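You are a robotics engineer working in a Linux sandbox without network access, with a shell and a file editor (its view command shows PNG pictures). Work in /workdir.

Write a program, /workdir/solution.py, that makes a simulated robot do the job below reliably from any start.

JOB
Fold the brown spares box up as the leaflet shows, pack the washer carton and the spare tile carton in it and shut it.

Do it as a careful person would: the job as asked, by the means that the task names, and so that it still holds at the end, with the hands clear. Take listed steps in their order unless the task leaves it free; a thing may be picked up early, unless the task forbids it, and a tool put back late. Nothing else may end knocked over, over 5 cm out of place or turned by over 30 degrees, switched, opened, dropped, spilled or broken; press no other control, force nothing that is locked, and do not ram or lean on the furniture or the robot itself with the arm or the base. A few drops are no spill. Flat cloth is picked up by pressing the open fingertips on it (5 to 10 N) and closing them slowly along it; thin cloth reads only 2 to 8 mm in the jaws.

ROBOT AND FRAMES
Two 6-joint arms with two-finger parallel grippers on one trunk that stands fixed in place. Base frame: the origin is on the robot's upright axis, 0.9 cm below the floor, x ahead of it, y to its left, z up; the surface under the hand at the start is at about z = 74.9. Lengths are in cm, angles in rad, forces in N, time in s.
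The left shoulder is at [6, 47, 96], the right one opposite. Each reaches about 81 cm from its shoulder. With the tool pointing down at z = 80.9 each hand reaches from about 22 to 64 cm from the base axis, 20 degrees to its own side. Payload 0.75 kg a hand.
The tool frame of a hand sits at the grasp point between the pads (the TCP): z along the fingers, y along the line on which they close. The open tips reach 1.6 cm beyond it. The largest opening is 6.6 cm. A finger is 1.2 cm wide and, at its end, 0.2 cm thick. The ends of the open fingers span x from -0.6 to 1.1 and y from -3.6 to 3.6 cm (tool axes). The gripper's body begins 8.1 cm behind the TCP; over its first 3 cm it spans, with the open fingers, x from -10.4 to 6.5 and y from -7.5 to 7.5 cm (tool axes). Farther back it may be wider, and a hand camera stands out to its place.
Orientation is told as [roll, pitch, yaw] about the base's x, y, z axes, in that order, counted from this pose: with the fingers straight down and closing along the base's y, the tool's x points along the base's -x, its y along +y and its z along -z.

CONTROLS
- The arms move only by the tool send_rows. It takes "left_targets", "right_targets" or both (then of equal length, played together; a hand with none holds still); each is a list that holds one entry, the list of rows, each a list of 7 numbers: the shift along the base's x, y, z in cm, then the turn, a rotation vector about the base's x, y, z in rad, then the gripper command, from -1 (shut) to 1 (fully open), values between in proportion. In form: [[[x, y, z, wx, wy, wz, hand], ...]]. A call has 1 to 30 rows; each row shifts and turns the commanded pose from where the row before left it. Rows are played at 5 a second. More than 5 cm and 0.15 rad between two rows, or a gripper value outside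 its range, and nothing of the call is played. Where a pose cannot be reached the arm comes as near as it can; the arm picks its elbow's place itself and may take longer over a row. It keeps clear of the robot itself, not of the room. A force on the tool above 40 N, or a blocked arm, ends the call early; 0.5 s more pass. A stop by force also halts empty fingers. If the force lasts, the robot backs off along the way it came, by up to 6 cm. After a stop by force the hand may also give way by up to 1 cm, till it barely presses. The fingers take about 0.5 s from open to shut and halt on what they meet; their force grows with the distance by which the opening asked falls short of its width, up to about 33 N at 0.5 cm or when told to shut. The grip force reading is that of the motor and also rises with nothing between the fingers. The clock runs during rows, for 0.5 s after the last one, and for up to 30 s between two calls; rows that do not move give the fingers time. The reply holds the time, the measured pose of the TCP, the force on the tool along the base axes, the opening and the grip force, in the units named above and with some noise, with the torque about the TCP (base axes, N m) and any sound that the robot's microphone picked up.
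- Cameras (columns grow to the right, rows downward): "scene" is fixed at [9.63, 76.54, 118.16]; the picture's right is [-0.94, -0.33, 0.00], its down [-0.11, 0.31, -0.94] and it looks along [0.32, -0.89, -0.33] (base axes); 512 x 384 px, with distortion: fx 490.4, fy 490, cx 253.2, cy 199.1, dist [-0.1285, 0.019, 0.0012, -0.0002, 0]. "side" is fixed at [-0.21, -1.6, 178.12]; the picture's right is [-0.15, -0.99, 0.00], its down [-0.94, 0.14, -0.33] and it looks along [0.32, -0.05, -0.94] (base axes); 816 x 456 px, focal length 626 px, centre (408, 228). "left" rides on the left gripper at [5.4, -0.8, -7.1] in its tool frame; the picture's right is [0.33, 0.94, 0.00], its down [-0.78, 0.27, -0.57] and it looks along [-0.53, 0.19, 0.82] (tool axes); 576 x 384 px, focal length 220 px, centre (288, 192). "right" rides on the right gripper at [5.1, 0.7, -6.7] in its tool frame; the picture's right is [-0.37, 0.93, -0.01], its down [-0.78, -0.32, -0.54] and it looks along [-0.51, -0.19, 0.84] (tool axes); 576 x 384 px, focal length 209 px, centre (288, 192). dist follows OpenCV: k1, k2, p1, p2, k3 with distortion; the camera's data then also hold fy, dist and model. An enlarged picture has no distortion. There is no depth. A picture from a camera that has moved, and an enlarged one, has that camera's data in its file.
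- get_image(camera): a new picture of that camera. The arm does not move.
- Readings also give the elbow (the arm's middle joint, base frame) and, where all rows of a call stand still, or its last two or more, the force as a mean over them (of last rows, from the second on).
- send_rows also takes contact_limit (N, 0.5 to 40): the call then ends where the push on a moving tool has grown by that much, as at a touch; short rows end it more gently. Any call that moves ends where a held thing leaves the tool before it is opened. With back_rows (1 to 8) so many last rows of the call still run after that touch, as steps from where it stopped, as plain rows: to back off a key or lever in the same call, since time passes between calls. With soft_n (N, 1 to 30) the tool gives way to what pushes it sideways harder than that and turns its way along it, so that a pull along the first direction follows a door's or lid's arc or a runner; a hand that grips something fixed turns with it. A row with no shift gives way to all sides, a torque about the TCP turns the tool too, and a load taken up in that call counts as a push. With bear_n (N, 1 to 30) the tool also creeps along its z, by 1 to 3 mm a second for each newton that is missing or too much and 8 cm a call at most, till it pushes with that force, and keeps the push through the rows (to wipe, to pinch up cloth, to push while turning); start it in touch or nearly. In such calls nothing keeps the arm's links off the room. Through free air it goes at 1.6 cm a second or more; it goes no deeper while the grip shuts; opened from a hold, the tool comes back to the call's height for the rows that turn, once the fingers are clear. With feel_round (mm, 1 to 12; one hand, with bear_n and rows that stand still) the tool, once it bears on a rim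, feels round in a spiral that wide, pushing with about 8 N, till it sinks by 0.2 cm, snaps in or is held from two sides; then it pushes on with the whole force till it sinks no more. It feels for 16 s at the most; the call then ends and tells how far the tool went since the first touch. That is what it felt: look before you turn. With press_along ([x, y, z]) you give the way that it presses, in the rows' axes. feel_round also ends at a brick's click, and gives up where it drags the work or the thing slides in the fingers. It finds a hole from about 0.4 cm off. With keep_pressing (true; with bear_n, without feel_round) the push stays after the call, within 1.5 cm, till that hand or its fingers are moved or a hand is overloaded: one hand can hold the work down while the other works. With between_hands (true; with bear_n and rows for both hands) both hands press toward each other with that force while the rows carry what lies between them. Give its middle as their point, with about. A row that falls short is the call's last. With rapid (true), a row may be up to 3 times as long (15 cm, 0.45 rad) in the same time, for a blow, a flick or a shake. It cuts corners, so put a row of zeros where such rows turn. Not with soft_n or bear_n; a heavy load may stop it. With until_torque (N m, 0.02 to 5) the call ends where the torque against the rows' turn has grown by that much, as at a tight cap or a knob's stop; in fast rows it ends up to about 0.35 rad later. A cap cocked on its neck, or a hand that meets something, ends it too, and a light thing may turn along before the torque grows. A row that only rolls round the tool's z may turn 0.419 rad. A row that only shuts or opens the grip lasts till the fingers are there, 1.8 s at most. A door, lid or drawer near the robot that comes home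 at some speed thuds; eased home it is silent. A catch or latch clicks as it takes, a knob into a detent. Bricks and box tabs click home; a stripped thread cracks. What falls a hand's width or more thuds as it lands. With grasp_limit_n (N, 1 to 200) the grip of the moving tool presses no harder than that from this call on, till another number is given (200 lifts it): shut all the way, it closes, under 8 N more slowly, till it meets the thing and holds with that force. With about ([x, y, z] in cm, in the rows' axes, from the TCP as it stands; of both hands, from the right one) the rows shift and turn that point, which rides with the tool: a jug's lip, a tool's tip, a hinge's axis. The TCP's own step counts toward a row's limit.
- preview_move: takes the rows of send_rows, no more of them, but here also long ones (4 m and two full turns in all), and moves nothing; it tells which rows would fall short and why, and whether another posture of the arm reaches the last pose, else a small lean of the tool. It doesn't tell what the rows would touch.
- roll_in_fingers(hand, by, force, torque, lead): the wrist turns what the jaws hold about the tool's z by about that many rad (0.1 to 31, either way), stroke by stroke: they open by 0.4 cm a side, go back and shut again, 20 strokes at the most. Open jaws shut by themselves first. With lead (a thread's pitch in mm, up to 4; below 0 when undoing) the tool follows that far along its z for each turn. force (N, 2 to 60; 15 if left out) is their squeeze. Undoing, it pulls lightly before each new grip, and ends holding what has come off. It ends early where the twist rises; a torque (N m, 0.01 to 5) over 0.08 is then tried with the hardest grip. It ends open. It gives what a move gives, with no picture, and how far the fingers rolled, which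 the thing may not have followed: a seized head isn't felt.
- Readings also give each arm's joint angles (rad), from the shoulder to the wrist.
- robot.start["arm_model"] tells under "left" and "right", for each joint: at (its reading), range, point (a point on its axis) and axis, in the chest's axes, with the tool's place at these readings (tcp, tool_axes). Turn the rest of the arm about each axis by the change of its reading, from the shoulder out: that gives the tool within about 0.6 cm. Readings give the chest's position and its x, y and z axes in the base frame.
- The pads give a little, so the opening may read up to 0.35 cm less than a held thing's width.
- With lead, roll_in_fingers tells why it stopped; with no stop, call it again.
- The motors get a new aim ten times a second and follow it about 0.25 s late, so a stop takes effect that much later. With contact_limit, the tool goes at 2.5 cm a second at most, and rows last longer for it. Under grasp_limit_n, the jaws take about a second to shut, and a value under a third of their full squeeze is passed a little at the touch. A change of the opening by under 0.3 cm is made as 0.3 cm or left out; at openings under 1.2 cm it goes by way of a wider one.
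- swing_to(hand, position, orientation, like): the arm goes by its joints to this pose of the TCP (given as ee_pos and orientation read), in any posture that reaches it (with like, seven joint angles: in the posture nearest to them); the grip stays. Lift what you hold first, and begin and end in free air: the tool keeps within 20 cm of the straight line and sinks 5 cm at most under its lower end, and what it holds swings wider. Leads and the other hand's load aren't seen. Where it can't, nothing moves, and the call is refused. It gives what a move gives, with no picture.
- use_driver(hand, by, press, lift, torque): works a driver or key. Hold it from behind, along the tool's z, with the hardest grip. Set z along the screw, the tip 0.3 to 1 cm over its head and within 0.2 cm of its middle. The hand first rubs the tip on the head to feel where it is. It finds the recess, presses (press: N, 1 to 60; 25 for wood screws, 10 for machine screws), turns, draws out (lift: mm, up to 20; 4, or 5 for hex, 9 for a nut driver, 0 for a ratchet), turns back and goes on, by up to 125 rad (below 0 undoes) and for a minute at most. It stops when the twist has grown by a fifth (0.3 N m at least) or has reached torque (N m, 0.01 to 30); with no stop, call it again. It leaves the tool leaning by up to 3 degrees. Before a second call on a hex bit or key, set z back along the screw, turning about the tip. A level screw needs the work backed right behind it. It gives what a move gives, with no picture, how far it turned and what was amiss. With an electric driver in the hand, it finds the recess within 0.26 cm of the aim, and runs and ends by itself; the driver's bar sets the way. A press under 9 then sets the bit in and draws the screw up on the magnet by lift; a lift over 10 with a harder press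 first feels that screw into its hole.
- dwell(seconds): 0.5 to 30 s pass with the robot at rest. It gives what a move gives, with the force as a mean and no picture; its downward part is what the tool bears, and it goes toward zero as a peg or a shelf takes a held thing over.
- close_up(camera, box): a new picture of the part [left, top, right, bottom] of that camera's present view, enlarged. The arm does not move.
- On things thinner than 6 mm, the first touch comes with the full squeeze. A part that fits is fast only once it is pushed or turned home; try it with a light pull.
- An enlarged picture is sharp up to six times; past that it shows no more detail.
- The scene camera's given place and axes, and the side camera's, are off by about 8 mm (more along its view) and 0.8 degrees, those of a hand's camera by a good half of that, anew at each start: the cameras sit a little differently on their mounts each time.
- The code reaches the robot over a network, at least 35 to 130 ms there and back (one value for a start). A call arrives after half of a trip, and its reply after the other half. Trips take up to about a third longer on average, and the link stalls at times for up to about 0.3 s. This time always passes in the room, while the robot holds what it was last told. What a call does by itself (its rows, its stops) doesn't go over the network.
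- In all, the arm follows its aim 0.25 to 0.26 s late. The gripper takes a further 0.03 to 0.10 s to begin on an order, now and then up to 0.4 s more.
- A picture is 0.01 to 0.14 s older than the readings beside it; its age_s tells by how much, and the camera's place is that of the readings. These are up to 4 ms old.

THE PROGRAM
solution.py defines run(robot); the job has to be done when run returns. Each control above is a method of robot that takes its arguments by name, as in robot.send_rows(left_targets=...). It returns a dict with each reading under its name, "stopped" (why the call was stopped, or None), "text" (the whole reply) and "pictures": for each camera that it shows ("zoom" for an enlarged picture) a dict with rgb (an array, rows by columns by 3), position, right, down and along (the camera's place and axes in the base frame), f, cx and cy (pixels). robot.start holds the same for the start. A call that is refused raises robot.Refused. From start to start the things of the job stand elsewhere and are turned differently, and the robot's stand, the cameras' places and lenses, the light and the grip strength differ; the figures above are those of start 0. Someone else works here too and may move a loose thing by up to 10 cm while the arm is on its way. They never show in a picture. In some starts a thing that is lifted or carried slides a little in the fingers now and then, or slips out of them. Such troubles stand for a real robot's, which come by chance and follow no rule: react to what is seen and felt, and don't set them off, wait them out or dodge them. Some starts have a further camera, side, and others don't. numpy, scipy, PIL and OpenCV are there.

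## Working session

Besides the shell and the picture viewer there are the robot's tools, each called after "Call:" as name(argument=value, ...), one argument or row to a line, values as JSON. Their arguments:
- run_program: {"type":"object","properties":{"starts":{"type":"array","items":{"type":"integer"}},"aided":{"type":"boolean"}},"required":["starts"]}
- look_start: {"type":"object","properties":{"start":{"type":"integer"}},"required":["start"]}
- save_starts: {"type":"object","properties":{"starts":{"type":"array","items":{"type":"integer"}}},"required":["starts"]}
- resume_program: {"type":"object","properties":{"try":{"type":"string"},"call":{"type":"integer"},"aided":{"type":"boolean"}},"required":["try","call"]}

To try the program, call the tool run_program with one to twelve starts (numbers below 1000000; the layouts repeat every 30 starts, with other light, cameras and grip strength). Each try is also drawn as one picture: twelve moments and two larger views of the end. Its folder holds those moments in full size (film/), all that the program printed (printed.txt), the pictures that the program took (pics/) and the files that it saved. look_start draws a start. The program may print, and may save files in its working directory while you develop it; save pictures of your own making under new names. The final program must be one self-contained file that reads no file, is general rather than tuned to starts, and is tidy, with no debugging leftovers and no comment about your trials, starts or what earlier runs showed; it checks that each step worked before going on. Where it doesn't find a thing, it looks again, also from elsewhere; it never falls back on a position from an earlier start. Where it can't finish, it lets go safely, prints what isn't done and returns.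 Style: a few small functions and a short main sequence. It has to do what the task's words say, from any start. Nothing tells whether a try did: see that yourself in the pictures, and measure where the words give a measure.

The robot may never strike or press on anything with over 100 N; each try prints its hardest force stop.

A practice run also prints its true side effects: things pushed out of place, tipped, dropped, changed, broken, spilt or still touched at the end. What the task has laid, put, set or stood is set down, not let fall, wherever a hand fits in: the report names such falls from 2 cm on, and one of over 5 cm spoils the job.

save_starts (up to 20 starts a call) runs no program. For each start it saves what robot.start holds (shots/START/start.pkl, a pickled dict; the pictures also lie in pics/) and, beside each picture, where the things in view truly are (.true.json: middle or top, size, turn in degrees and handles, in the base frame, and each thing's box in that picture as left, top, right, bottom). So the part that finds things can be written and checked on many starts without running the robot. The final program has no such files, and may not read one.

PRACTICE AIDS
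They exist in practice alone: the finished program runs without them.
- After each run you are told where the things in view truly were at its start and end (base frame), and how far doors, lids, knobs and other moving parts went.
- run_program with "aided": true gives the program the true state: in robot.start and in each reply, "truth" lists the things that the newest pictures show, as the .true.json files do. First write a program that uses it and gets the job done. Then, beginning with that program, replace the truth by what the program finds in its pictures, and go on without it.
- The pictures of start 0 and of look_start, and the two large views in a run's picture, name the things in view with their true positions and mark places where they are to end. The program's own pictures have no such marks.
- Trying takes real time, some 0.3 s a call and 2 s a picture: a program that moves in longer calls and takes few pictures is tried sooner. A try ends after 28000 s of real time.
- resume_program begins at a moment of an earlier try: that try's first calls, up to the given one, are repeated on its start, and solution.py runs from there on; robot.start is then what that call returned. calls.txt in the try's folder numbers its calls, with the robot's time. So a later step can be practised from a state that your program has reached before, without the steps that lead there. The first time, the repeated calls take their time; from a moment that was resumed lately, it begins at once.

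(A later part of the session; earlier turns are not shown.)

```bash
cd /workdir && wc -l src/*.py && cat src/a_base.py
```

```text
  308 src/a_base.py
   74 src/b_box.py
  404 src/c_see.py
   85 src/d_cartons.py
  172 src/e_sides.py
  119 src/f_front.py
  234 src/g_lid.py
   30 src/z_main.py
 1426 total
"""Fold the spares box as its leaflet shows, pack the two cartons in it and shut it.

Lengths are in cm, forces in N, joint angles in rad and all other angles in degrees.
The box frame lies on the bench under the middle of the box's floor: X points to its
right side, Y to its lid and Z up. A fold angle is 0 when flat and 90 when shut.
"""
from collections import namedtuple
from contextlib import suppress
from itertools import chain, cycle, product

import cv2
import numpy as np
from numpy.linalg import inv, norm
from scipy.linalg import block_diag
from scipy.spatial import ConvexHull
from scipy.spatial.transform import Rotation

X, Y, Z = np.eye(3)
ZERO = np.zeros(3)


class Failed(Exception):
    """A step did not come out as it should."""


def tries(count, trouble):
    """Count the attempts at a step, and give up when they run out."""
    yield from range(count)
    raise Failed(trouble)


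# ---------------------------------------------------------------- geometry

def frame(axes=np.eye(3), origin=ZERO):
    pose = np.eye(4)
    pose[:3, :3], pose[:3, 3] = axes, origin
    return pose


def shift(x=0, y=0, z=0):
    return frame(origin=(x, y, z))


def twist(six):
    """The pose given by a shift and a rotation vector."""
    return frame(cv2.Rodrigues(np.array(six[3:], float))[0], six[:3])


def turn(axis, angle, about=ZERO):
    axes = cv2.Rodrigues(axis * np.radians(angle))[0]
    return frame(axes, about - axes @ about)


def apply(pose, points):
    return np.asarray(points, float) @ pose[:3, :3].T + pose[:3, 3]


def difference(a, b):
    """The shift and the rotation vector that lead from pose b to pose a."""
    return np.r_[a[:3, 3] - b[:3, 3], Rotation.from_matrix(a[:3, :3] @ b[:3, :3].T).as_rotvec()]


def unit(vector):
    return vector / (norm(vector, axis=-1, keepdims=True) + 1e-12)


def polar(angle):
    return np.exp(1j * np.radians(angle))


def heading(vector):
    return np.degrees(np.arctan2(vector[1], vector[0]))


def wrap(angle):
    return (angle + 180) % 360 - 180


# ---------------------------------------------------------------- arms

OPEN = 6.6
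JOINTS = [0, 1, 3, 4, 5, 6]
FRICTION = np.array([4.5, 11, 8, 2, 1.5, 5]) * 1e-3    # rad by which a moving joint trails
STIFFNESS = np.array([67, 290, 190, 65, 110, 15])      # N m / rad against a push on the tool
BEARING = np.array([69, 424, 363, 125, 59, 17])        # N m / rad against the arm's own weight
HAND_HULL = [(0, 0, 2), (-11, 0, -10), (7, 0, -8), (0, 8, -8), (0, -8, -8), (0, 0, -23)]

Way = namedtuple("Way", "pose force gap", defaults=(ZERO, None))


def tip(y=0):
    """A point on the line through the fingertips, in tool axes."""
    return np.array([0.25, y, 1.6])


def lean(angle, toward):
    """The fingers' direction when the wrist leans by angle toward a heading."""
    return (turn(Z, toward) @ turn(Y, angle))[:3, :3] @ -Z


def tool(at, along, jaws, y=0):
    """The tool pose that puts tip(y) at a point, with given finger and closing directions."""
    side = unit(np.cross(jaws, along))
    axes = np.c_[side, np.cross(unit(along), side), unit(along)]
    return frame(axes, at - axes @ tip(y))


def blend(a, b, share):
    axes = cv2.Rodrigues(share * difference(b, a)[3:])[0] @ a[:3, :3]
    return frame(axes, (1 - share) * apply(a, tip()) + share * apply(b, tip()) - axes @ tip())


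def camera_pose(picture):
    axes = np.array([picture["right"], picture["down"], picture["along"]]).T
    return frame(Rotation.from_matrix(axes).as_matrix(), picture["position"])


class Arm:
    """One soft arm: its kinematics, its calibration and what it was last told."""

    def __init__(self, name, start):
        model, chest = start["arm_model"][name], np.array(start["chest position"])
        self.name = name
        self.at, self.range, points, axes = (np.array(model[key])[JOINTS] for key in ("at", "range", "point", "axis"))
        self.points, self.axes = points + chest, unit(axes)
        self.tool = frame(Rotation.from_matrix(np.transpose(model["tool_axes"])).as_matrix(), model["tcp"] + chest)
        self.base, self.offset = np.eye(4), np.zeros(6)
        self.take(start)
        self.mount = inv(self.read) @ camera_pose(start["pictures"][name])
        self.gap, self.bench_colour = self.opening, None
        self.rest()

    def take(self, reply):
        """Note the readings of a reply."""
        axes = Rotation.from_euler("xyz", reply[self.name + "_orientation"]).as_matrix() @ np.diag([-1, 1, -1])
        self.read = frame(axes, reply[self.name + "_ee_pos"])
        self.joints = self.inverse(self.read, np.array(reply[self.name + "_joint angles"])[JOINTS], margin=-0.1)[0]
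        self.opening, self.felt = reply[self.name + "_opening"], reply[self.name + "_ft_force"]

    def rest(self):
        """Start afresh from the readings, as the robot does after a stop."""
        self.q, self.aim, self.force = self.joints, self.read, ZERO
        self.lag = self.bend = np.zeros(6)

    def chain(self, q):
        """The tool pose, the Jacobian and a point on each joint's axis."""
        pose, points, axes = np.eye(4), np.zeros((6, 3)), np.zeros((6, 3))
        for i, angle in enumerate(np.degrees(q - self.at)):
            points[i], axes[i] = apply(pose, self.points[i]), pose[:3, :3] @ self.axes[i]
            pose = pose @ turn(self.axes[i], angle, self.points[i])
        pose = pose @ self.tool
        return pose, np.c_[np.cross(axes, pose[:3, 3] - points), axes].T, points

    def inverse(self, pose, q, margin=0.03):
        """The joint angles near q for a pose, and whether they reach it."""
        weight = np.array([1, 1, 1, 20, 20, 20])
        for _ in range(40):
            got, jacobian, _ = self.chain(q)
            error, jacobian = difference(pose, got) * weight, jacobian * weight[:, None]
            if abs(error).max() < 0.002:
                break
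            step = np.linalg.solve(jacobian.T @ jacobian + 0.3 * np.eye(6), jacobian.T @ error)
            q = np.clip(q + step / max(1, abs(step).max() / 0.4), *(self.range + [margin, -margin]).T)
        return q, abs(error).max() < 0.1

    def pose(self, q):
        """Where the tool truly is when the joints read q."""
        return self.base @ self.chain(q + self.offset)[0]

    def solve(self, pose, q):
        q, reached = self.inverse(inv(self.base) @ pose, q + self.offset)
        return q - self.offset, reached

    def posture(self, pose):
        """Joint angles for a true pose, with the elbow up and the wrist bent down, or None."""
        shoulder, elbow, wrist = self.points[[1, 2, 4]]
        if norm(apply(pose @ inv(self.tool), wrist) - shoulder) > norm(elbow - shoulder) + norm(wrist - elbow):
            return None
        for forearm, roll in product((0, 1.5, -1.5), (0, 2, -2)):
            q, reached = self.solve(pose, np.array([0, 0.4, 1.8, forearm, 0.8, roll]))
            if reached and q[2] > 0.2 and q[4] > 0:
                return q
        return None

    def row(self, q, force, gap):
        """The row that brings the joints to q in spite of sag, friction and the force to be exerted."""
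        pose, jacobian, points = self.chain(q)
        weight = sum(mass * np.cross(jacobian[3:].T, at - points)[:, 2] * (np.arange(6) < borne_by)
                     for at, borne_by, mass in ((points[2], 2, 0.82), (points[4], 3, 0.8), (pose[:3, 3], 6, 0.38)))
        bend = jacobian[:3].T @ force / 100 / STIFFNESS
        self.lag = np.clip(self.lag + 4 * (q - self.q) + bend - self.bend, -FRICTION, FRICTION)
        aim = shift(z=0.23) @ self.chain(q + 0.098 * weight / BEARING + self.lag + bend)[0]
        row = [*difference(aim, self.aim), np.clip(2 * gap / OPEN - 1, -1, 1)]
        self.q, self.aim, self.force, self.bend, self.gap = q, aim, force, bend, gap
        return [float(value) for value in row]


class Rig:
    """Both arms. Poses and forces are given in self.frame."""

    def __init__(self, robot):
        self.robot = robot
        self.arms = self.left, self.right = Arm("left", robot.start), Arm("right", robot.start)
        self.frame = np.eye(4)
        self.heard = ""

    def call(self, control, **arguments):
        reply = getattr(self.robot, control)(**arguments)
        self.heard += reply.get("heard") or ""
        if "left_ee_pos" in reply:
            for arm in self.arms:
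                arm.take(reply)
        return reply

    def wait(self, seconds):
        self.call("dwell", seconds=seconds)

    def now(self, arm):
        return inv(self.frame) @ arm.pose(arm.joints)

    def told(self, arm):
        return Way(inv(self.frame) @ arm.pose(arm.q), self.frame[:3, :3].T @ arm.force, arm.gap)

    def play(self, tracks, **options):
        """Play {arm: [(joints, force, gap), ...]}, one entry a row."""
        done, count = 0, len(next(iter(tracks.values())))
        while done < count:
            rows = {arm.name + "_targets": [[arm.row(*entry) for entry in track[done:done + 30]]]
                    for arm, track in tracks.items()}
            stop = self.call("send_rows", **rows, **options)["stopped"]
            if not stop:
                done += 30
            elif "held thing" in stop:
                done += int(stop.split("row ")[1].split()[0]) - 1
                for arm in self.arms:
                    arm.aim = arm.read
            else:
                for arm in self.arms:
                    arm.rest()
                raise Failed(stop)

    def move(self, paths, step=1.5, pause=1, **options):
        """Move along {arm: ways or poses} in straight lines, the arms keeping pace with each other."""
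        paths = {arm: path if isinstance(path, list) else [path] for arm, path in paths.items()}
        last = {arm: self.told(arm) for arm in paths}
        tracks = {arm: [(arm.q,)] for arm in paths}
        for leg in range(max(map(len, paths.values()))):
            legs, rows = {}, 1
            for arm, path in paths.items():
                a, b = last[arm], path[min(leg, len(path) - 1)]
                b = b if isinstance(b, Way) else Way(b)
                last[arm] = b = b._replace(gap=a.gap if b.gap is None else b.gap)
                legs[arm], change = (a, b), difference(b.pose, a.pose)
                rows = max(rows, 1 + int(max(norm(change[:3]) / step, norm(change[3:]) / 0.09, norm(b.force - a.force) / 5)))
            for (arm, (a, b)), share in product(legs.items(), np.arange(1, rows + 1) / rows):
                q = arm.solve(self.frame @ blend(a.pose, b.pose, share), tracks[arm][-1][0])[0]
                force = self.frame[:3, :3] @ (a.force + share * (b.force - a.force))
                tracks[arm].append((q, force, a.gap + share * (b.gap - a.gap)))
        self.play({arm: track[1:] + track[-1:] * pause for arm, track in tracks.items()}, **options)

    def bear(self, arm, ways, force, step=1.5, **options):
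        """Go along ways while the fingers bear down with about that force, as it is felt."""
        for way in ways:
            down = np.clip(0.5 * (force - arm.felt[2]) - arm.force[2], 0, 1.5 * force)
            self.move({arm: way._replace(force=-down * Z)}, step, pause=0, **options)

    def jaws(self, arm, gap, limit=200):
        self.move({arm: self.told(arm)._replace(gap=gap)}, pause=2 if limit == 200 else 5, grasp_limit_n=limit)

    def grasp(self, arm, name, limit=200):
        self.jaws(arm, 0, limit)
        if not 0.08 < arm.opening < 1.3:
            raise Failed(f"the {name} is not in the hand")

    def swing(self, arm, pose, gap=None):
        """Go through free air: the fingertips in a straight line, the wrist by its joints."""
        goal = arm.posture(self.frame @ pose)
        if goal is None:
            raise Failed(f"out of the {arm.name} hand's reach")
        a, b = (apply(arm.chain(q)[0], tip()) for q in (arm.q, goal))
        rows = 2 + int(max(abs(goal - arm.q) @ [1.5, 1.5, 1.5, 1, 1, 1] / 0.12, norm(b - a) / 3))
        track = []
        for share in np.r_[np.arange(1, rows), rows - 0.3, rows, rows] / rows:
            q = arm.q + share * (goal - arm.q)
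            for _ in range(4):
                got, jacobian, _ = arm.chain(q)
                slope, error = jacobian[:3, :3], a + share * (b - a) - apply(got, tip())
                q[:3] += np.linalg.solve(slope.T @ slope + 20 * np.eye(3), slope.T @ error)
            track.append((q, ZERO, arm.gap if gap is None else gap))
        self.play({arm: track}, **({} if gap is None else {"grasp_limit_n": 200}))
        error = difference(arm.read, arm.chain(goal)[0])
        if norm(error[:3]) > 0.4:
            error[3:] *= norm(error[3:]) > 0.025
            arm.aim = frame(twist(error)[:3, :3] @ arm.aim[:3, :3], arm.aim[:3, 3] + error[:3])
            self.catch_up(arm)

    def catch_up(self, arm):
        """Lead an arm that has fallen short on to the posture it was told."""
        goal, arm.q = arm.q, arm.joints
        rows = 2 + int(abs(goal - arm.q).sum() / 0.05)
        self.play({arm: [(q, ZERO, arm.gap) for q in np.linspace(arm.q, goal, rows)]})

    def let_go(self, arm, gap):
        """Take the strain out of the arm, open the jaws and draw the fingers back."""
        here = self.now(arm)
        self.move({arm: here})
        self.jaws(arm, gap)
        self.move({arm: shift(z=2) @ here @ shift(z=-5)})
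```

```bash
cd /workdir && cat src/b_box.py src/c_see.py
```

```text
# ---------------------------------------------------------------- the blank

CARD = 0.3


def mirrored(outline):
    return [(-x, y) for x, y in outline[::-1]]


class Panel:
    """A slab of card. Its outline runs anticlockwise from one end of its crease to the other."""

    def __init__(self, parent, outline):
        self.parent = parent
        self.corners = np.c_[outline, np.full(len(outline), CARD / 2)]
        self.hinge, self.axis = self.corners[0], unit(self.corners[0] - self.corners[-1])
        hull = ConvexHull(np.r_[self.corners - CARD / 2 * Z, self.corners + CARD / 2 * Z])
        self.faces = np.unique(hull.equations.round(4), axis=0)
        self.edges = np.array([(point + up * CARD / 2, unit(b - a), np.cross(unit(b - a), Z) + up)
                               for a, b in zip(self.corners, np.roll(self.corners, -1, 0))
                               for point in np.linspace(a, b, int(norm(b - a) / 0.4))[1:-1] for up in (Z, -Z)])


def cut_blank():
    middle = [("base", None, [(7.65, -6.65), (7.65, 6.65)]),
              ("front wall", "base", [(-7.65, -6.65), (-7.8, -7.2), (-7.8, -11.17)]),
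              ("wall top", "front wall", [(-7.4, -11.17), (-7.4, -11.84)]),
              ("inner wall", "wall top", [(-7.4, -11.84), (-7.08, -16.12), (-5.95, -16.12), (-5.78, -16.42),
                                          (-2.62, -16.42), (-2.45, -16.12)]),
              ("back wall", "base", [(7.65, 6.65), (7.65, 11.15)]),
              ("lid", "back wall", [(7.27, 11.15), (7.27, 23.5)]),
              ("flap", "lid", [(6.71, 23.5), (5.57, 27.2)])]
    paired = [("{} side", "base", [(7.65, -6.35), (12.15, -6.35), (12.15, 6.35), (7.65, 6.35)]),
              ("{} front ear", "{} side", [(7.97, -6.35), (7.97, -12.15), (10.95, -12.15), (11.95, -10.13), (11.95, -6.35)]),
              ("{} back ear", "{} side", [(11.95, 6.35), (11.95, 9.6), (10.94, 11.6), (7.97, 11.6), (7.97, 6.35)]),
              ("{} wing", "lid", [(7.25, 11.85), (7.95, 11.97), (8.75, 12.48), (9.85, 13.87), (10.9, 15.98),
                                  (10.9, 21.45), (7.25, 22.85)])]
    panels = {name: Panel(parent, half + mirrored(half)) for name, parent, half in middle}
    for name, parent, right in paired:
        for side, outline in (("right", right), ("left", mirrored(right))):
            panels[name.format(side)] = Panel(parent.format(side), outline)
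    return panels


PANELS = cut_blank()


def folded(folds):
    """For each panel, the pose that takes it from the flat blank to its place."""
    poses = {None: np.eye(4)}
    for name, panel in PANELS.items():
        poses[name] = poses[panel.parent] @ turn(panel.axis, folds.get(name, 0), panel.hinge)
    del poses[None]
    return poses


def hangs_on(name, crease):
    return name == crease or name is not None and hangs_on(PANELS[name].parent, crease)


def cast(eye, rays, poses):
    """For each ray, a number for the first face that it meets (0 for none) and how far off that is."""
    faces, depth = np.zeros(len(rays), int), np.full(len(rays), np.inf)
    for name, pose in poses.items():
        planes = PANELS[name].faces @ inv(pose)
        slope = planes[:, :3] @ rays.T + 1e-12
        along = -(planes @ [*eye, 1])[:, None] / slope
        entry, leave = np.where(slope < 0, along, 0), np.where(slope > 0, along, np.inf)
        hit = entry.max(0) < np.minimum(leave.min(0), depth)
        faces[hit], depth[hit] = 1 + 16 * list(PANELS).index(name) + entry[:, hit].argmax(0), entry[:, hit].max(0)
    return faces, depth



# ---------------------------------------------------------------- seeing

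BENCH_HEIGHT = 74.2
WORKPLACE = shift(35.5, 1) @ turn(Z, 180)
TRUNK = 16
TUCKED = 72
BENT = 0.55
CELL = 0.3
MAP = np.dstack(np.meshgrid(np.arange(8, 82, CELL), np.arange(-62, 48, CELL), 0, indexing="ij"))
FINGER = np.array([(x, y, z) for xs, ys, z in (((-0.4, 0.9), (-0.1, 0.3), 1.75), ((-1, 3.2), (0, 3.2), -6.9))
                   for x in xs for y in ys])
CARTON = np.array([(3.65, 2.25, 0), (-3.65, 2.25, 0), (-3.65, -2.25, 0), (3.65, -2.25, 0)])
VIEW_NOISE = np.repeat([0.04, 0.002], 3)

# distance, tilt, its direction and the hand's roll
LEANING_STANCES = [(12, 30, 70, 140), (14, 30, -80, 90), (9, 0, 0, 60), (16, 22, 0, 10), (12, 20, 180, -30),
                   (10, 32, 90, -70), (12, 30, -70, -140)]

Fit = namedtuple("Fit", "change doubt good bad strain")


def ramp(values, low, high):
    return np.clip((values - low) / (high - low), 0, 1)


class View:
    """A picture from a hand's camera, with layers that run from -1 (no) to 1 (yes) and are 0 on the fingers."""

    def __init__(self, arm, picture):
        self.arm, self.joints = arm, arm.joints
        self.focus, self.centre = picture["f"], np.array([picture["cx"], picture["cy"]]) - 0.5
        self.rgb = cv2.GaussianBlur(picture["rgb"].astype(np.float32), (0, 0), 0.8)
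        self.shown = np.ones(self.rgb.shape[:2], np.float32)
        for side in (1, -1):
            finger = apply(inv(arm.mount), (FINGER + arm.opening / 2 * Y) * [1, side, 1])
            cv2.fillConvexPoly(self.shown, cv2.convexHull(np.int32(self.pixels(finger))), 0)
        colour = np.log(self.rgb + 4)
        if arm.bench_colour is None:
            lit = colour[self.rgb[..., 1] * self.shown > 40]
            redness = lit[:, 0] - lit[:, 1]
            arm.bench_colour = np.median(lit[abs(redness - np.percentile(redness, 12)) < 0.08], axis=0)
        self.colour = colour - arm.bench_colour
        red, green, blue = cv2.split(self.colour)
        bench, card, lit = ramp(red - green, 0.16, 0.08), ramp(red - green, 0.2, 0.27), ramp(green, -1.4, -1.1)
        white = ramp(blue, 0.25, 0.4) * ramp(red - green, 0.03, 0.08) * ramp(blue - red, -0.36, -0.28)
        self.card = (card - bench) * (1 - white) * lit * self.shown
        self.white = (1.2 * white - 0.2 - 0.8 * bench * (1 - white)) * self.shown
        self.green = (2 * ramp(green - 0.7 * red - 0.3 * blue, 0.06, 0.13) * bench * lit - 1) * self.shown

    def camera(self):
        return self.arm.pose(self.joints) @ self.arm.mount

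    def pixels(self, points):
        return points[..., :2] / np.maximum(points[..., 2:], 0.1) * self.focus + self.centre

    def rays(self, pixels):
        return np.c_[(pixels - self.centre) / self.focus, np.ones(len(pixels))]


def sample(image, pixels):
    return cv2.remap(image, np.float32(pixels), None, cv2.INTER_LINEAR)


class Outline:
    """The points of the box's edges that a view should show against the bench."""

    def __init__(self, view, seen, folds):
        self.view, self.seen, self.poses = view, seen, folded(folds)
        names = np.concatenate([[name] * len(panel.edges) for name, panel in PANELS.items()])
        edges = np.concatenate([PANELS[name].edges @ pose[:3, :3].T + [pose[:3, 3], ZERO, ZERO]
                                for name, pose in self.poses.items()])
        eye = inv(seen)[:3, 3]
        for step in (0.002, 0.2):
            free = cast(eye, edges[:, 0] + step * edges[:, 2] - eye, self.poses)[0] == 0
            names, edges = names[free], edges[free]
        self.names, self.points = names, edges[:, 0]
        self.at = view.pixels(apply(seen, self.points))
        across = unit(self.drift(edges[:, 1])) @ [[0, -1], [1, 0]]
        self.across = across * np.sign((self.drift(edges[:, 2]) * across).sum(1))[:, None]

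    def drift(self, direction):
        """The pixels by which the points move for each cm in a direction."""
        return (self.view.pixels(apply(self.seen, self.points + 0.01 * direction)) - self.at) / 0.01

    def slopes(self):
        """How the points move outward with the box's pose and with each fold."""
        by_shift = np.transpose([(self.drift(axis) * self.across).sum(1) for axis in (X, Y, Z)])
        by_fold = []
        for crease, panel in PANELS.items():
            pose, moved = self.poses[crease], np.isin(self.names, [name for name in PANELS if hangs_on(name, crease)])
            swing = np.cross(pose[:3, :3] @ panel.axis, self.points - apply(pose, panel.hinge))
            by_fold.append(np.radians((swing * by_shift).sum(1)) * moved)
        return np.c_[by_shift, np.cross(self.points, by_shift)], np.transpose(by_fold)

    def profile(self, image, steps):
        return sample(image, self.at[:, None] + self.across[:, None] * np.array(steps)[:, None])

    def error(self, reach):
        """How many pixels outside each point card gives way to bench, and whether it does."""
        steps = np.arange(-reach - 3, reach + 3.1, 0.5)
        card, fall = self.profile(self.view.card, steps), -np.diff(self.profile(self.view.rgb, steps) @ [1, -0.7, 0])
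        windows = np.lib.stride_tricks.sliding_window_view(fall, 12, axis=1)
        strength = windows[..., 4:8].sum(2) * (card[:, :-12] > 0.5) * (card[:, 12:] < -0.5)
        best = strength.argmax(1)
        weight = np.maximum(windows[np.arange(len(best)), best], 0) ** 2 + 1e-9
        return steps[best] + 0.25 + 0.5 * weight @ np.arange(12) / weight.sum(1), strength.max(1) > 4

    def verdict(self):
        """How many points the picture bears out, and how many it belies."""
        inside, outside = self.profile(self.view.card, [-3, 3]).T
        even = np.ptp(self.profile(self.view.colour[..., 0], [-3, 0, 3]), axis=1) < 0.2
        return np.array([((inside > 0.5) & (outside < -0.5)).sum(), ((inside < -0.5) | (outside > 0.5) & even).sum()])


def unevenness(faces, values):
    count = np.bincount(faces)
    mean = np.bincount(faces, values) / (count + 1e-9)
    return count @ np.log((np.bincount(faces, (values - mean[faces]) ** 2) + 0.1) / (count + 1) + 0.003)


class Box:
    """What is believed about the box and the arms' calibration, with its covariance.

    The unknowns are small changes: to the box's pose, to each fold, and for each
    arm to its base, its joint readings and its camera's mount.
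    """

    def __init__(self, arms):
        self.pose, self.folds = shift(z=BENCH_HEIGHT), dict.fromkeys(PANELS, 0.0)
        first = 6 + len(PANELS)
        self.parts = {arm: slice(first + 18 * i, first + 18 * i + 18) for i, arm in enumerate(arms)}
        arm = np.repeat([0.3, 0.002, 0.01, 0.04, 0.4, 0.8, 0.01], [3, 3, 3, 3, 2, 1, 3])
        self.doubt = np.diag(np.r_[0, 0, 1, 0, 0, 0, np.zeros(len(PANELS)), arm, arm] ** 2)

    def unsure(self, index, spread):
        self.doubt[index], self.doubt[:, index] = 0, 0
        self.doubt[index, index] = np.square(spread)

    def expect(self, name, angle, spread=15):
        self.folds[name] = angle
        self.unsure(6 + list(PANELS).index(name), spread)

    def doubtful(self):
        return [name for name, variance in zip(PANELS, np.diag(self.doubt)[6:]) if variance > 40]

    def seen(self, view, change):
        """The box's pose in the axes of a view's camera."""
        arm = view.arm
        base, offset, mount = change[self.parts[arm]].reshape(3, 6)
        camera = arm.base @ twist(base) @ arm.chain(view.joints + arm.offset + offset)[0] @ arm.mount @ twist(mount)
        return inv(camera) @ self.pose @ twist(change[:6])

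    def slopes(self, view, change):
        """How the box seems to move, in its own axes, with each unknown."""
        back = inv(self.seen(view, change))
        return np.transpose([difference(back @ self.seen(view, change + step), np.eye(4)) * 1e4
                             for step in 1e-4 * np.eye(len(change))])

    def bent(self, change):
        return {name: angle + more for (name, angle), more in zip(self.folds.items(), change[6:])}

    def fit(self, views, reach):
        """Lay the outline on the views. Gives the change, the doubt that is left and the pictures' verdict."""
        count = len(self.doubt)
        prior = block_diag(self.doubt, *[np.diag(VIEW_NOISE ** 2)] * len(views))
        change = np.zeros(len(prior))
        slopes = [self.slopes(view, change[:count]) for view in views]
        for reach in np.geomspace(reach, 1.5, 9):
            rows, errors, verdict = [], [], 0
            for i, view in enumerate(views):
                own = slice(count + 6 * i, count + 6 * i + 6)
                outline = Outline(view, self.seen(view, change) @ twist(change[own]), self.bent(change))
                error, sure = outline.error(reach)
                by_pose, by_fold = outline.slopes()
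                row = np.zeros((len(error), len(change)))
                row[:, :count], row[:, own], row[:, 6:6 + len(PANELS)] = by_pose @ slopes[i], by_pose, by_fold
                weight = sure / np.hypot(1, 3 * error / reach) / (0.7 + reach / 4)
                rows.append(row * weight[:, None])
                errors.append((error + row @ change) * weight)
                verdict += outline.verdict()
            rows, errors = np.vstack(rows), np.concatenate(errors)
            doubt = np.linalg.solve(np.eye(len(prior)) + prior @ rows.T @ rows, prior)
            change = doubt @ rows.T @ errors
        strain = (rows @ change) @ (errors - rows @ change)
        return Fit(change[:count], doubt[:count, :count], *verdict, strain / len(views))

    def adopt(self, fit):
        self.pose, self.folds, self.doubt = self.pose @ twist(fit.change[:6]), self.bent(fit.change), fit.doubt
        for arm, part in self.parts.items():
            base, offset, mount = fit.change[part].reshape(3, 6)
            arm.base, arm.offset, arm.mount = arm.base @ twist(base), arm.offset + offset, arm.mount @ twist(mount)

    def scan(self, views, name, angles):
        """Set a fold to the angle at which each face of the box covers an evenly coloured part of the views."""
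        trials = [{other: pose for other, pose in folded({**self.folds, name: angle}).items() if hangs_on(other, name)}
                  for angle in angles]
        swept = np.vstack([apply(pose, PANELS[other].corners) for poses in trials for other, pose in poses.items()])
        costs = np.zeros(len(angles))
        for view in views:
            camera, region = inv(self.pose) @ view.camera(), np.zeros_like(view.shown)
            cv2.fillConvexPoly(region, cv2.convexHull(np.int32(view.pixels(apply(inv(camera), swept)))), 1)
            rows, columns = 2 * np.argwhere((cv2.blur(region, (9, 9)) * view.shown)[::2, ::2]).T
            eye, rays = camera[:3, 3], view.rays(np.c_[columns, rows]) @ camera[:3, :3].T
            shade, card = view.colour[rows, columns, 0], view.card[rows, columns]
            behind, far = cast(eye, rays, {other: pose for other, pose in folded(self.folds).items() if other not in trials[0]})
            for i, poses in enumerate(trials):
                faces, depth = cast(eye, rays, poses)
                faces = np.where(depth < far, faces, behind)
                costs[i] += unevenness(faces, shade) + unevenness(faces, card / 8) + 2 * (1 - card) @ (faces > 0)
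        if np.ptp(costs) > 100:
            self.expect(name, angles[costs.argmin()], 2)

    def shape(self):
        return [apply(pose, PANELS[name].corners) for name, pose in folded(self.folds).items()]

    def study(self, views, pose, reach=24):
        """Bring the belief in line with the views, from a guess at the pose, if they bear it out."""
        self.unsure([0, 1, 5], [2, 2, 0.1])
        before, self.pose = (self.pose, dict(self.folds), self.doubt.copy()), pose
        for name in self.doubtful() * 2:
            self.pose = self.pose @ twist(self.fit(views, reach).change[:6] * [1, 1, 0, 0, 0, 1])
            self.scan(views, name, np.arange(0, 118, 3))
            self.scan(views, name, self.folds[name] + np.linspace(-2, 2, 9))
        fit = self.fit(views, reach)
        if sound(fit):
            self.adopt(fit)
        else:
            self.pose, self.folds, self.doubt = before
        return sound(fit)

    def moved(self, views):
        """The pose near the believed one at which the views best show the edges that are not in doubt."""
        poses = np.array([self.pose @ shift(x, y) @ turn(Z, yaw)
                          for x, y, yaw in product(range(-12, 13), range(-12, 13), range(-36, 37, 6))])
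        scores, loose = 0, [name for name, crease in product(PANELS, self.doubtful()) if hangs_on(name, crease)]
        for view in views:
            seen, card = inv(view.camera()) @ poses, cv2.GaussianBlur(view.card, (0, 0), 3)
            outline = Outline(view, inv(view.camera()) @ self.pose, self.folds)
            at = view.pixels(outline.points @ seen[:, :3, :3].transpose(0, 2, 1) + seen[:, None, :3, 3])
            inside, outside = (sample(card, at + step * outline.across) for step in (-5, 5))
            scores += np.minimum(inside, -outside) @ ~np.isin(outline.names, loose)
        return poses[scores.argmax()]

    def follow(self, views):
        """See the box where it is believed to be, or else near there."""
        return self.study(views, self.pose) or self.study(views, self.moved(views), 12)

    def find(self, views):
        """Search the whole bench for the blank, either way round."""
        last, fits = self.pose, []
        matches = match(mosaic(views, "card", last[2, 3]), self.shape(), 2.5)
        for _ in range(2):
            self.pose = shift(z=last[2, 3]) @ matches[0][1]
            self.unsure([0, 1, 5], [2, 2, 0.1])
            fits.append((self.pose, self.fit(views, 36)))
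            matches = [(score, pose) for score, pose in matches if pose[:3, 0] @ self.pose[:3, 0] < 0]
        self.pose = last
        return self.study(views, max(fits, key=lambda entry: entry[1].good - entry[1].bad)[0], 36)


def mosaic(views, layer, height):
    """A map of the bench from above: the mean of a layer over the views that show each place."""
    total, count = 0, 1e-3
    for view in views:
        pixels = view.pixels(apply(inv(view.camera()), MAP + height * Z))
        total, count = total + sample(getattr(view, layer), pixels), count + sample(view.shown, pixels)
    return total / count


def cell(points):
    """The column and row of the map for points on the bench."""
    return (points[..., 1::-1] - MAP[0, 0, 1::-1]) / CELL


def footprint(shape, size):
    mask = np.zeros((2 * size + 1, 2 * size + 1), np.float32)
    for corners in shape:
        cv2.fillPoly(mask, [np.int32(np.round(corners[:, 1::-1] / CELL)) + size], 1)
    return mask


def match(evidence, shape, rim):
    """(score, pose) for each turn of a shape, the best first, where the map shows it and not its rim."""
    matches, size = [], int((norm(np.vstack(shape), axis=1).max() + rim) / CELL) + 1
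    disc = cv2.getStructuringElement(cv2.MORPH_ELLIPSE, (2 * int(rim / CELL) + 1,) * 2)
    evidence = cv2.GaussianBlur(evidence, (0, 0), 1.3)
    for yaw in range(0, 360, 4):
        inside = footprint([apply(turn(Z, yaw), corners) for corners in shape], size)
        around = cv2.dilate(inside, disc) - inside
        scores = cv2.filter2D(evidence, -1, inside - around, borderType=cv2.BORDER_CONSTANT) / (inside + around).sum()
        matches.append((scores.max(), shift(*MAP.reshape(-1, 3)[scores.argmax()]) @ turn(Z, yaw)))
    return sorted(matches, key=lambda entry: -entry[0])


def sound(fit):
    return fit.good > max(25, 3 * fit.bad) and fit.strain < 40


class Worker(Rig):
    """The arms together with what their cameras have seen."""

    def __init__(self, robot):
        super().__init__(robot)
        self.box = Box(self.arms)
        self.surveys = {arm: [] for arm in self.arms}

    def bench(self):
        return shift(z=self.box.pose[2, 3])

    def reaches(self, arm, pose, bend=BENT):
        """Whether the hand gets to a pose clear of the trunk and the joints' ends, the elbow bent by so many rad."""
        pose = self.frame @ pose
        q = arm.posture(pose) if apply(pose, HAND_HULL[:-1])[:, 0].min() > TRUNK else None
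        return q is not None and q[2] > bend and abs(q - arm.range.T).min() > bend / 10

    def other(self, arm):
        return self.left if arm is self.right else self.right

    def either_way(self, arm, poses, bend=BENT):
        """No turn or a half turn of the hand, whichever reaches the poses with the straighter wrist, or None."""
        flips = [flip for flip in (np.eye(4), turn(Z, 180, tip())) if all(self.reaches(arm, pose @ flip, bend) for pose in poses)]
        return min(flips, key=lambda flip: abs(arm.posture(self.frame @ poses[0] @ flip)[5]), default=None)

    def retire(self, *arms):
        for arm in arms:
            rest = tool([30, 38 if arm is self.left else -38, 24], -Z, Y)
            if norm(difference(self.bench() @ rest, arm.pose(arm.q))) > 3:
                self.swing(arm, inv(self.frame) @ self.bench() @ rest, OPEN)

    def view(self, arm):
        return View(arm, self.call("get_image", camera=arm.name)["pictures"][arm.name])

    def views(self, arm, spot, stances):
        """Pictures of a spot on the bench, each from as near to its stance as the hand can safely get."""
        for distance, tilt, toward, roll in stances:
            self.retire(self.other(arm))
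            self.frame = self.bench()
            for x, y in sorted(product(range(24, 48, 2), range(-34, 35, 2)), key=lambda place: norm(np.subtract(place, spot[:2]))):
                pose = shift(x, y) @ turn(Z, heading(arm.points[0] - [x, y, 0]) + toward) @ turn(Y, tilt) \
                    @ turn(Z, roll - toward) @ shift(x=2.5, z=distance) @ turn(X, 180)
                ahead, _, up = apply(pose, HAND_HULL).T
                if all(ahead < 46 + 0.6 * up) and all((ahead > TRUNK + 3) | (up > 26)) and self.reaches(arm, pose):
                    self.swing(arm, pose, OPEN)
                    yield self.view(arm)
                    break

    def overhead(self, arm, spot, height):
        rolls = (115, 0, -115) if arm.q[5] < 0 else (-115, 0, 115)
        return list(self.views(arm, spot, [(height, 0, 0, roll) for roll in rolls]))

    def survey(self, arm):
        self.surveys[arm] = self.overhead(arm, (37, 8 if arm is self.left else -20), 20)
        return self.surveys[arm]

    def find_box(self):
        for arm in (self.right, self.left, self.right):
            if self.box.find(self.survey(arm)):
                return
        raise Failed("the box is not to be seen")

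    def calibrate(self, arm, first=()):
        """Look at the blank from many sides, to learn where the hand truly is."""
        for view in chain(first, self.views(arm, self.box.pose[:3, 3], LEANING_STANCES)):
            fit = self.box.fit([view], 30)
            if sound(fit):
                self.box.adopt(fit)
            elif fit.good + fit.bad > 80:
                self.find_box()

    def look(self, arm, at=ZERO):
        """See afresh where the box is and how it is folded."""
        for _ in tries(3, "the box does not look as it should"):
            height = max(12, np.vstack(self.box.shape())[:, 2].max() + 6)
            if self.box.follow(self.overhead(arm, apply(self.box.pose, at), height)):
                break
            self.find_box()
        self.frame = self.box.pose

    def release(self):
        """Set down what is held and take both hands off the work."""
        self.frame = self.bench()
        for arm in self.arms:
            height = apply(self.now(arm), tip())[2]
            with suppress(Failed):
                if arm.opening > arm.gap + 2:
                    self.move({arm: shift(z=0.6 - height) @ self.now(arm)}, 0.5, contact_limit=8)
            with suppress(Failed):
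                if height < 19:
                    self.let_go(arm, min(OPEN, arm.opening + 2))
                self.retire(arm)
        if self.box.folds["flap"] > TUCKED:
            self.box.expect("lid", 80)
        elif self.box.folds["back wall"] > 25:
            self.box.expect("back wall", 40)
            self.box.expect("lid", self.box.folds["lid"] / 3)


def get_bearings(rig):
    rig.retire(*rig.arms)
    rig.find_box()
    rig.calibrate(rig.right)
    rig.calibrate(rig.left, rig.survey(rig.left))
```

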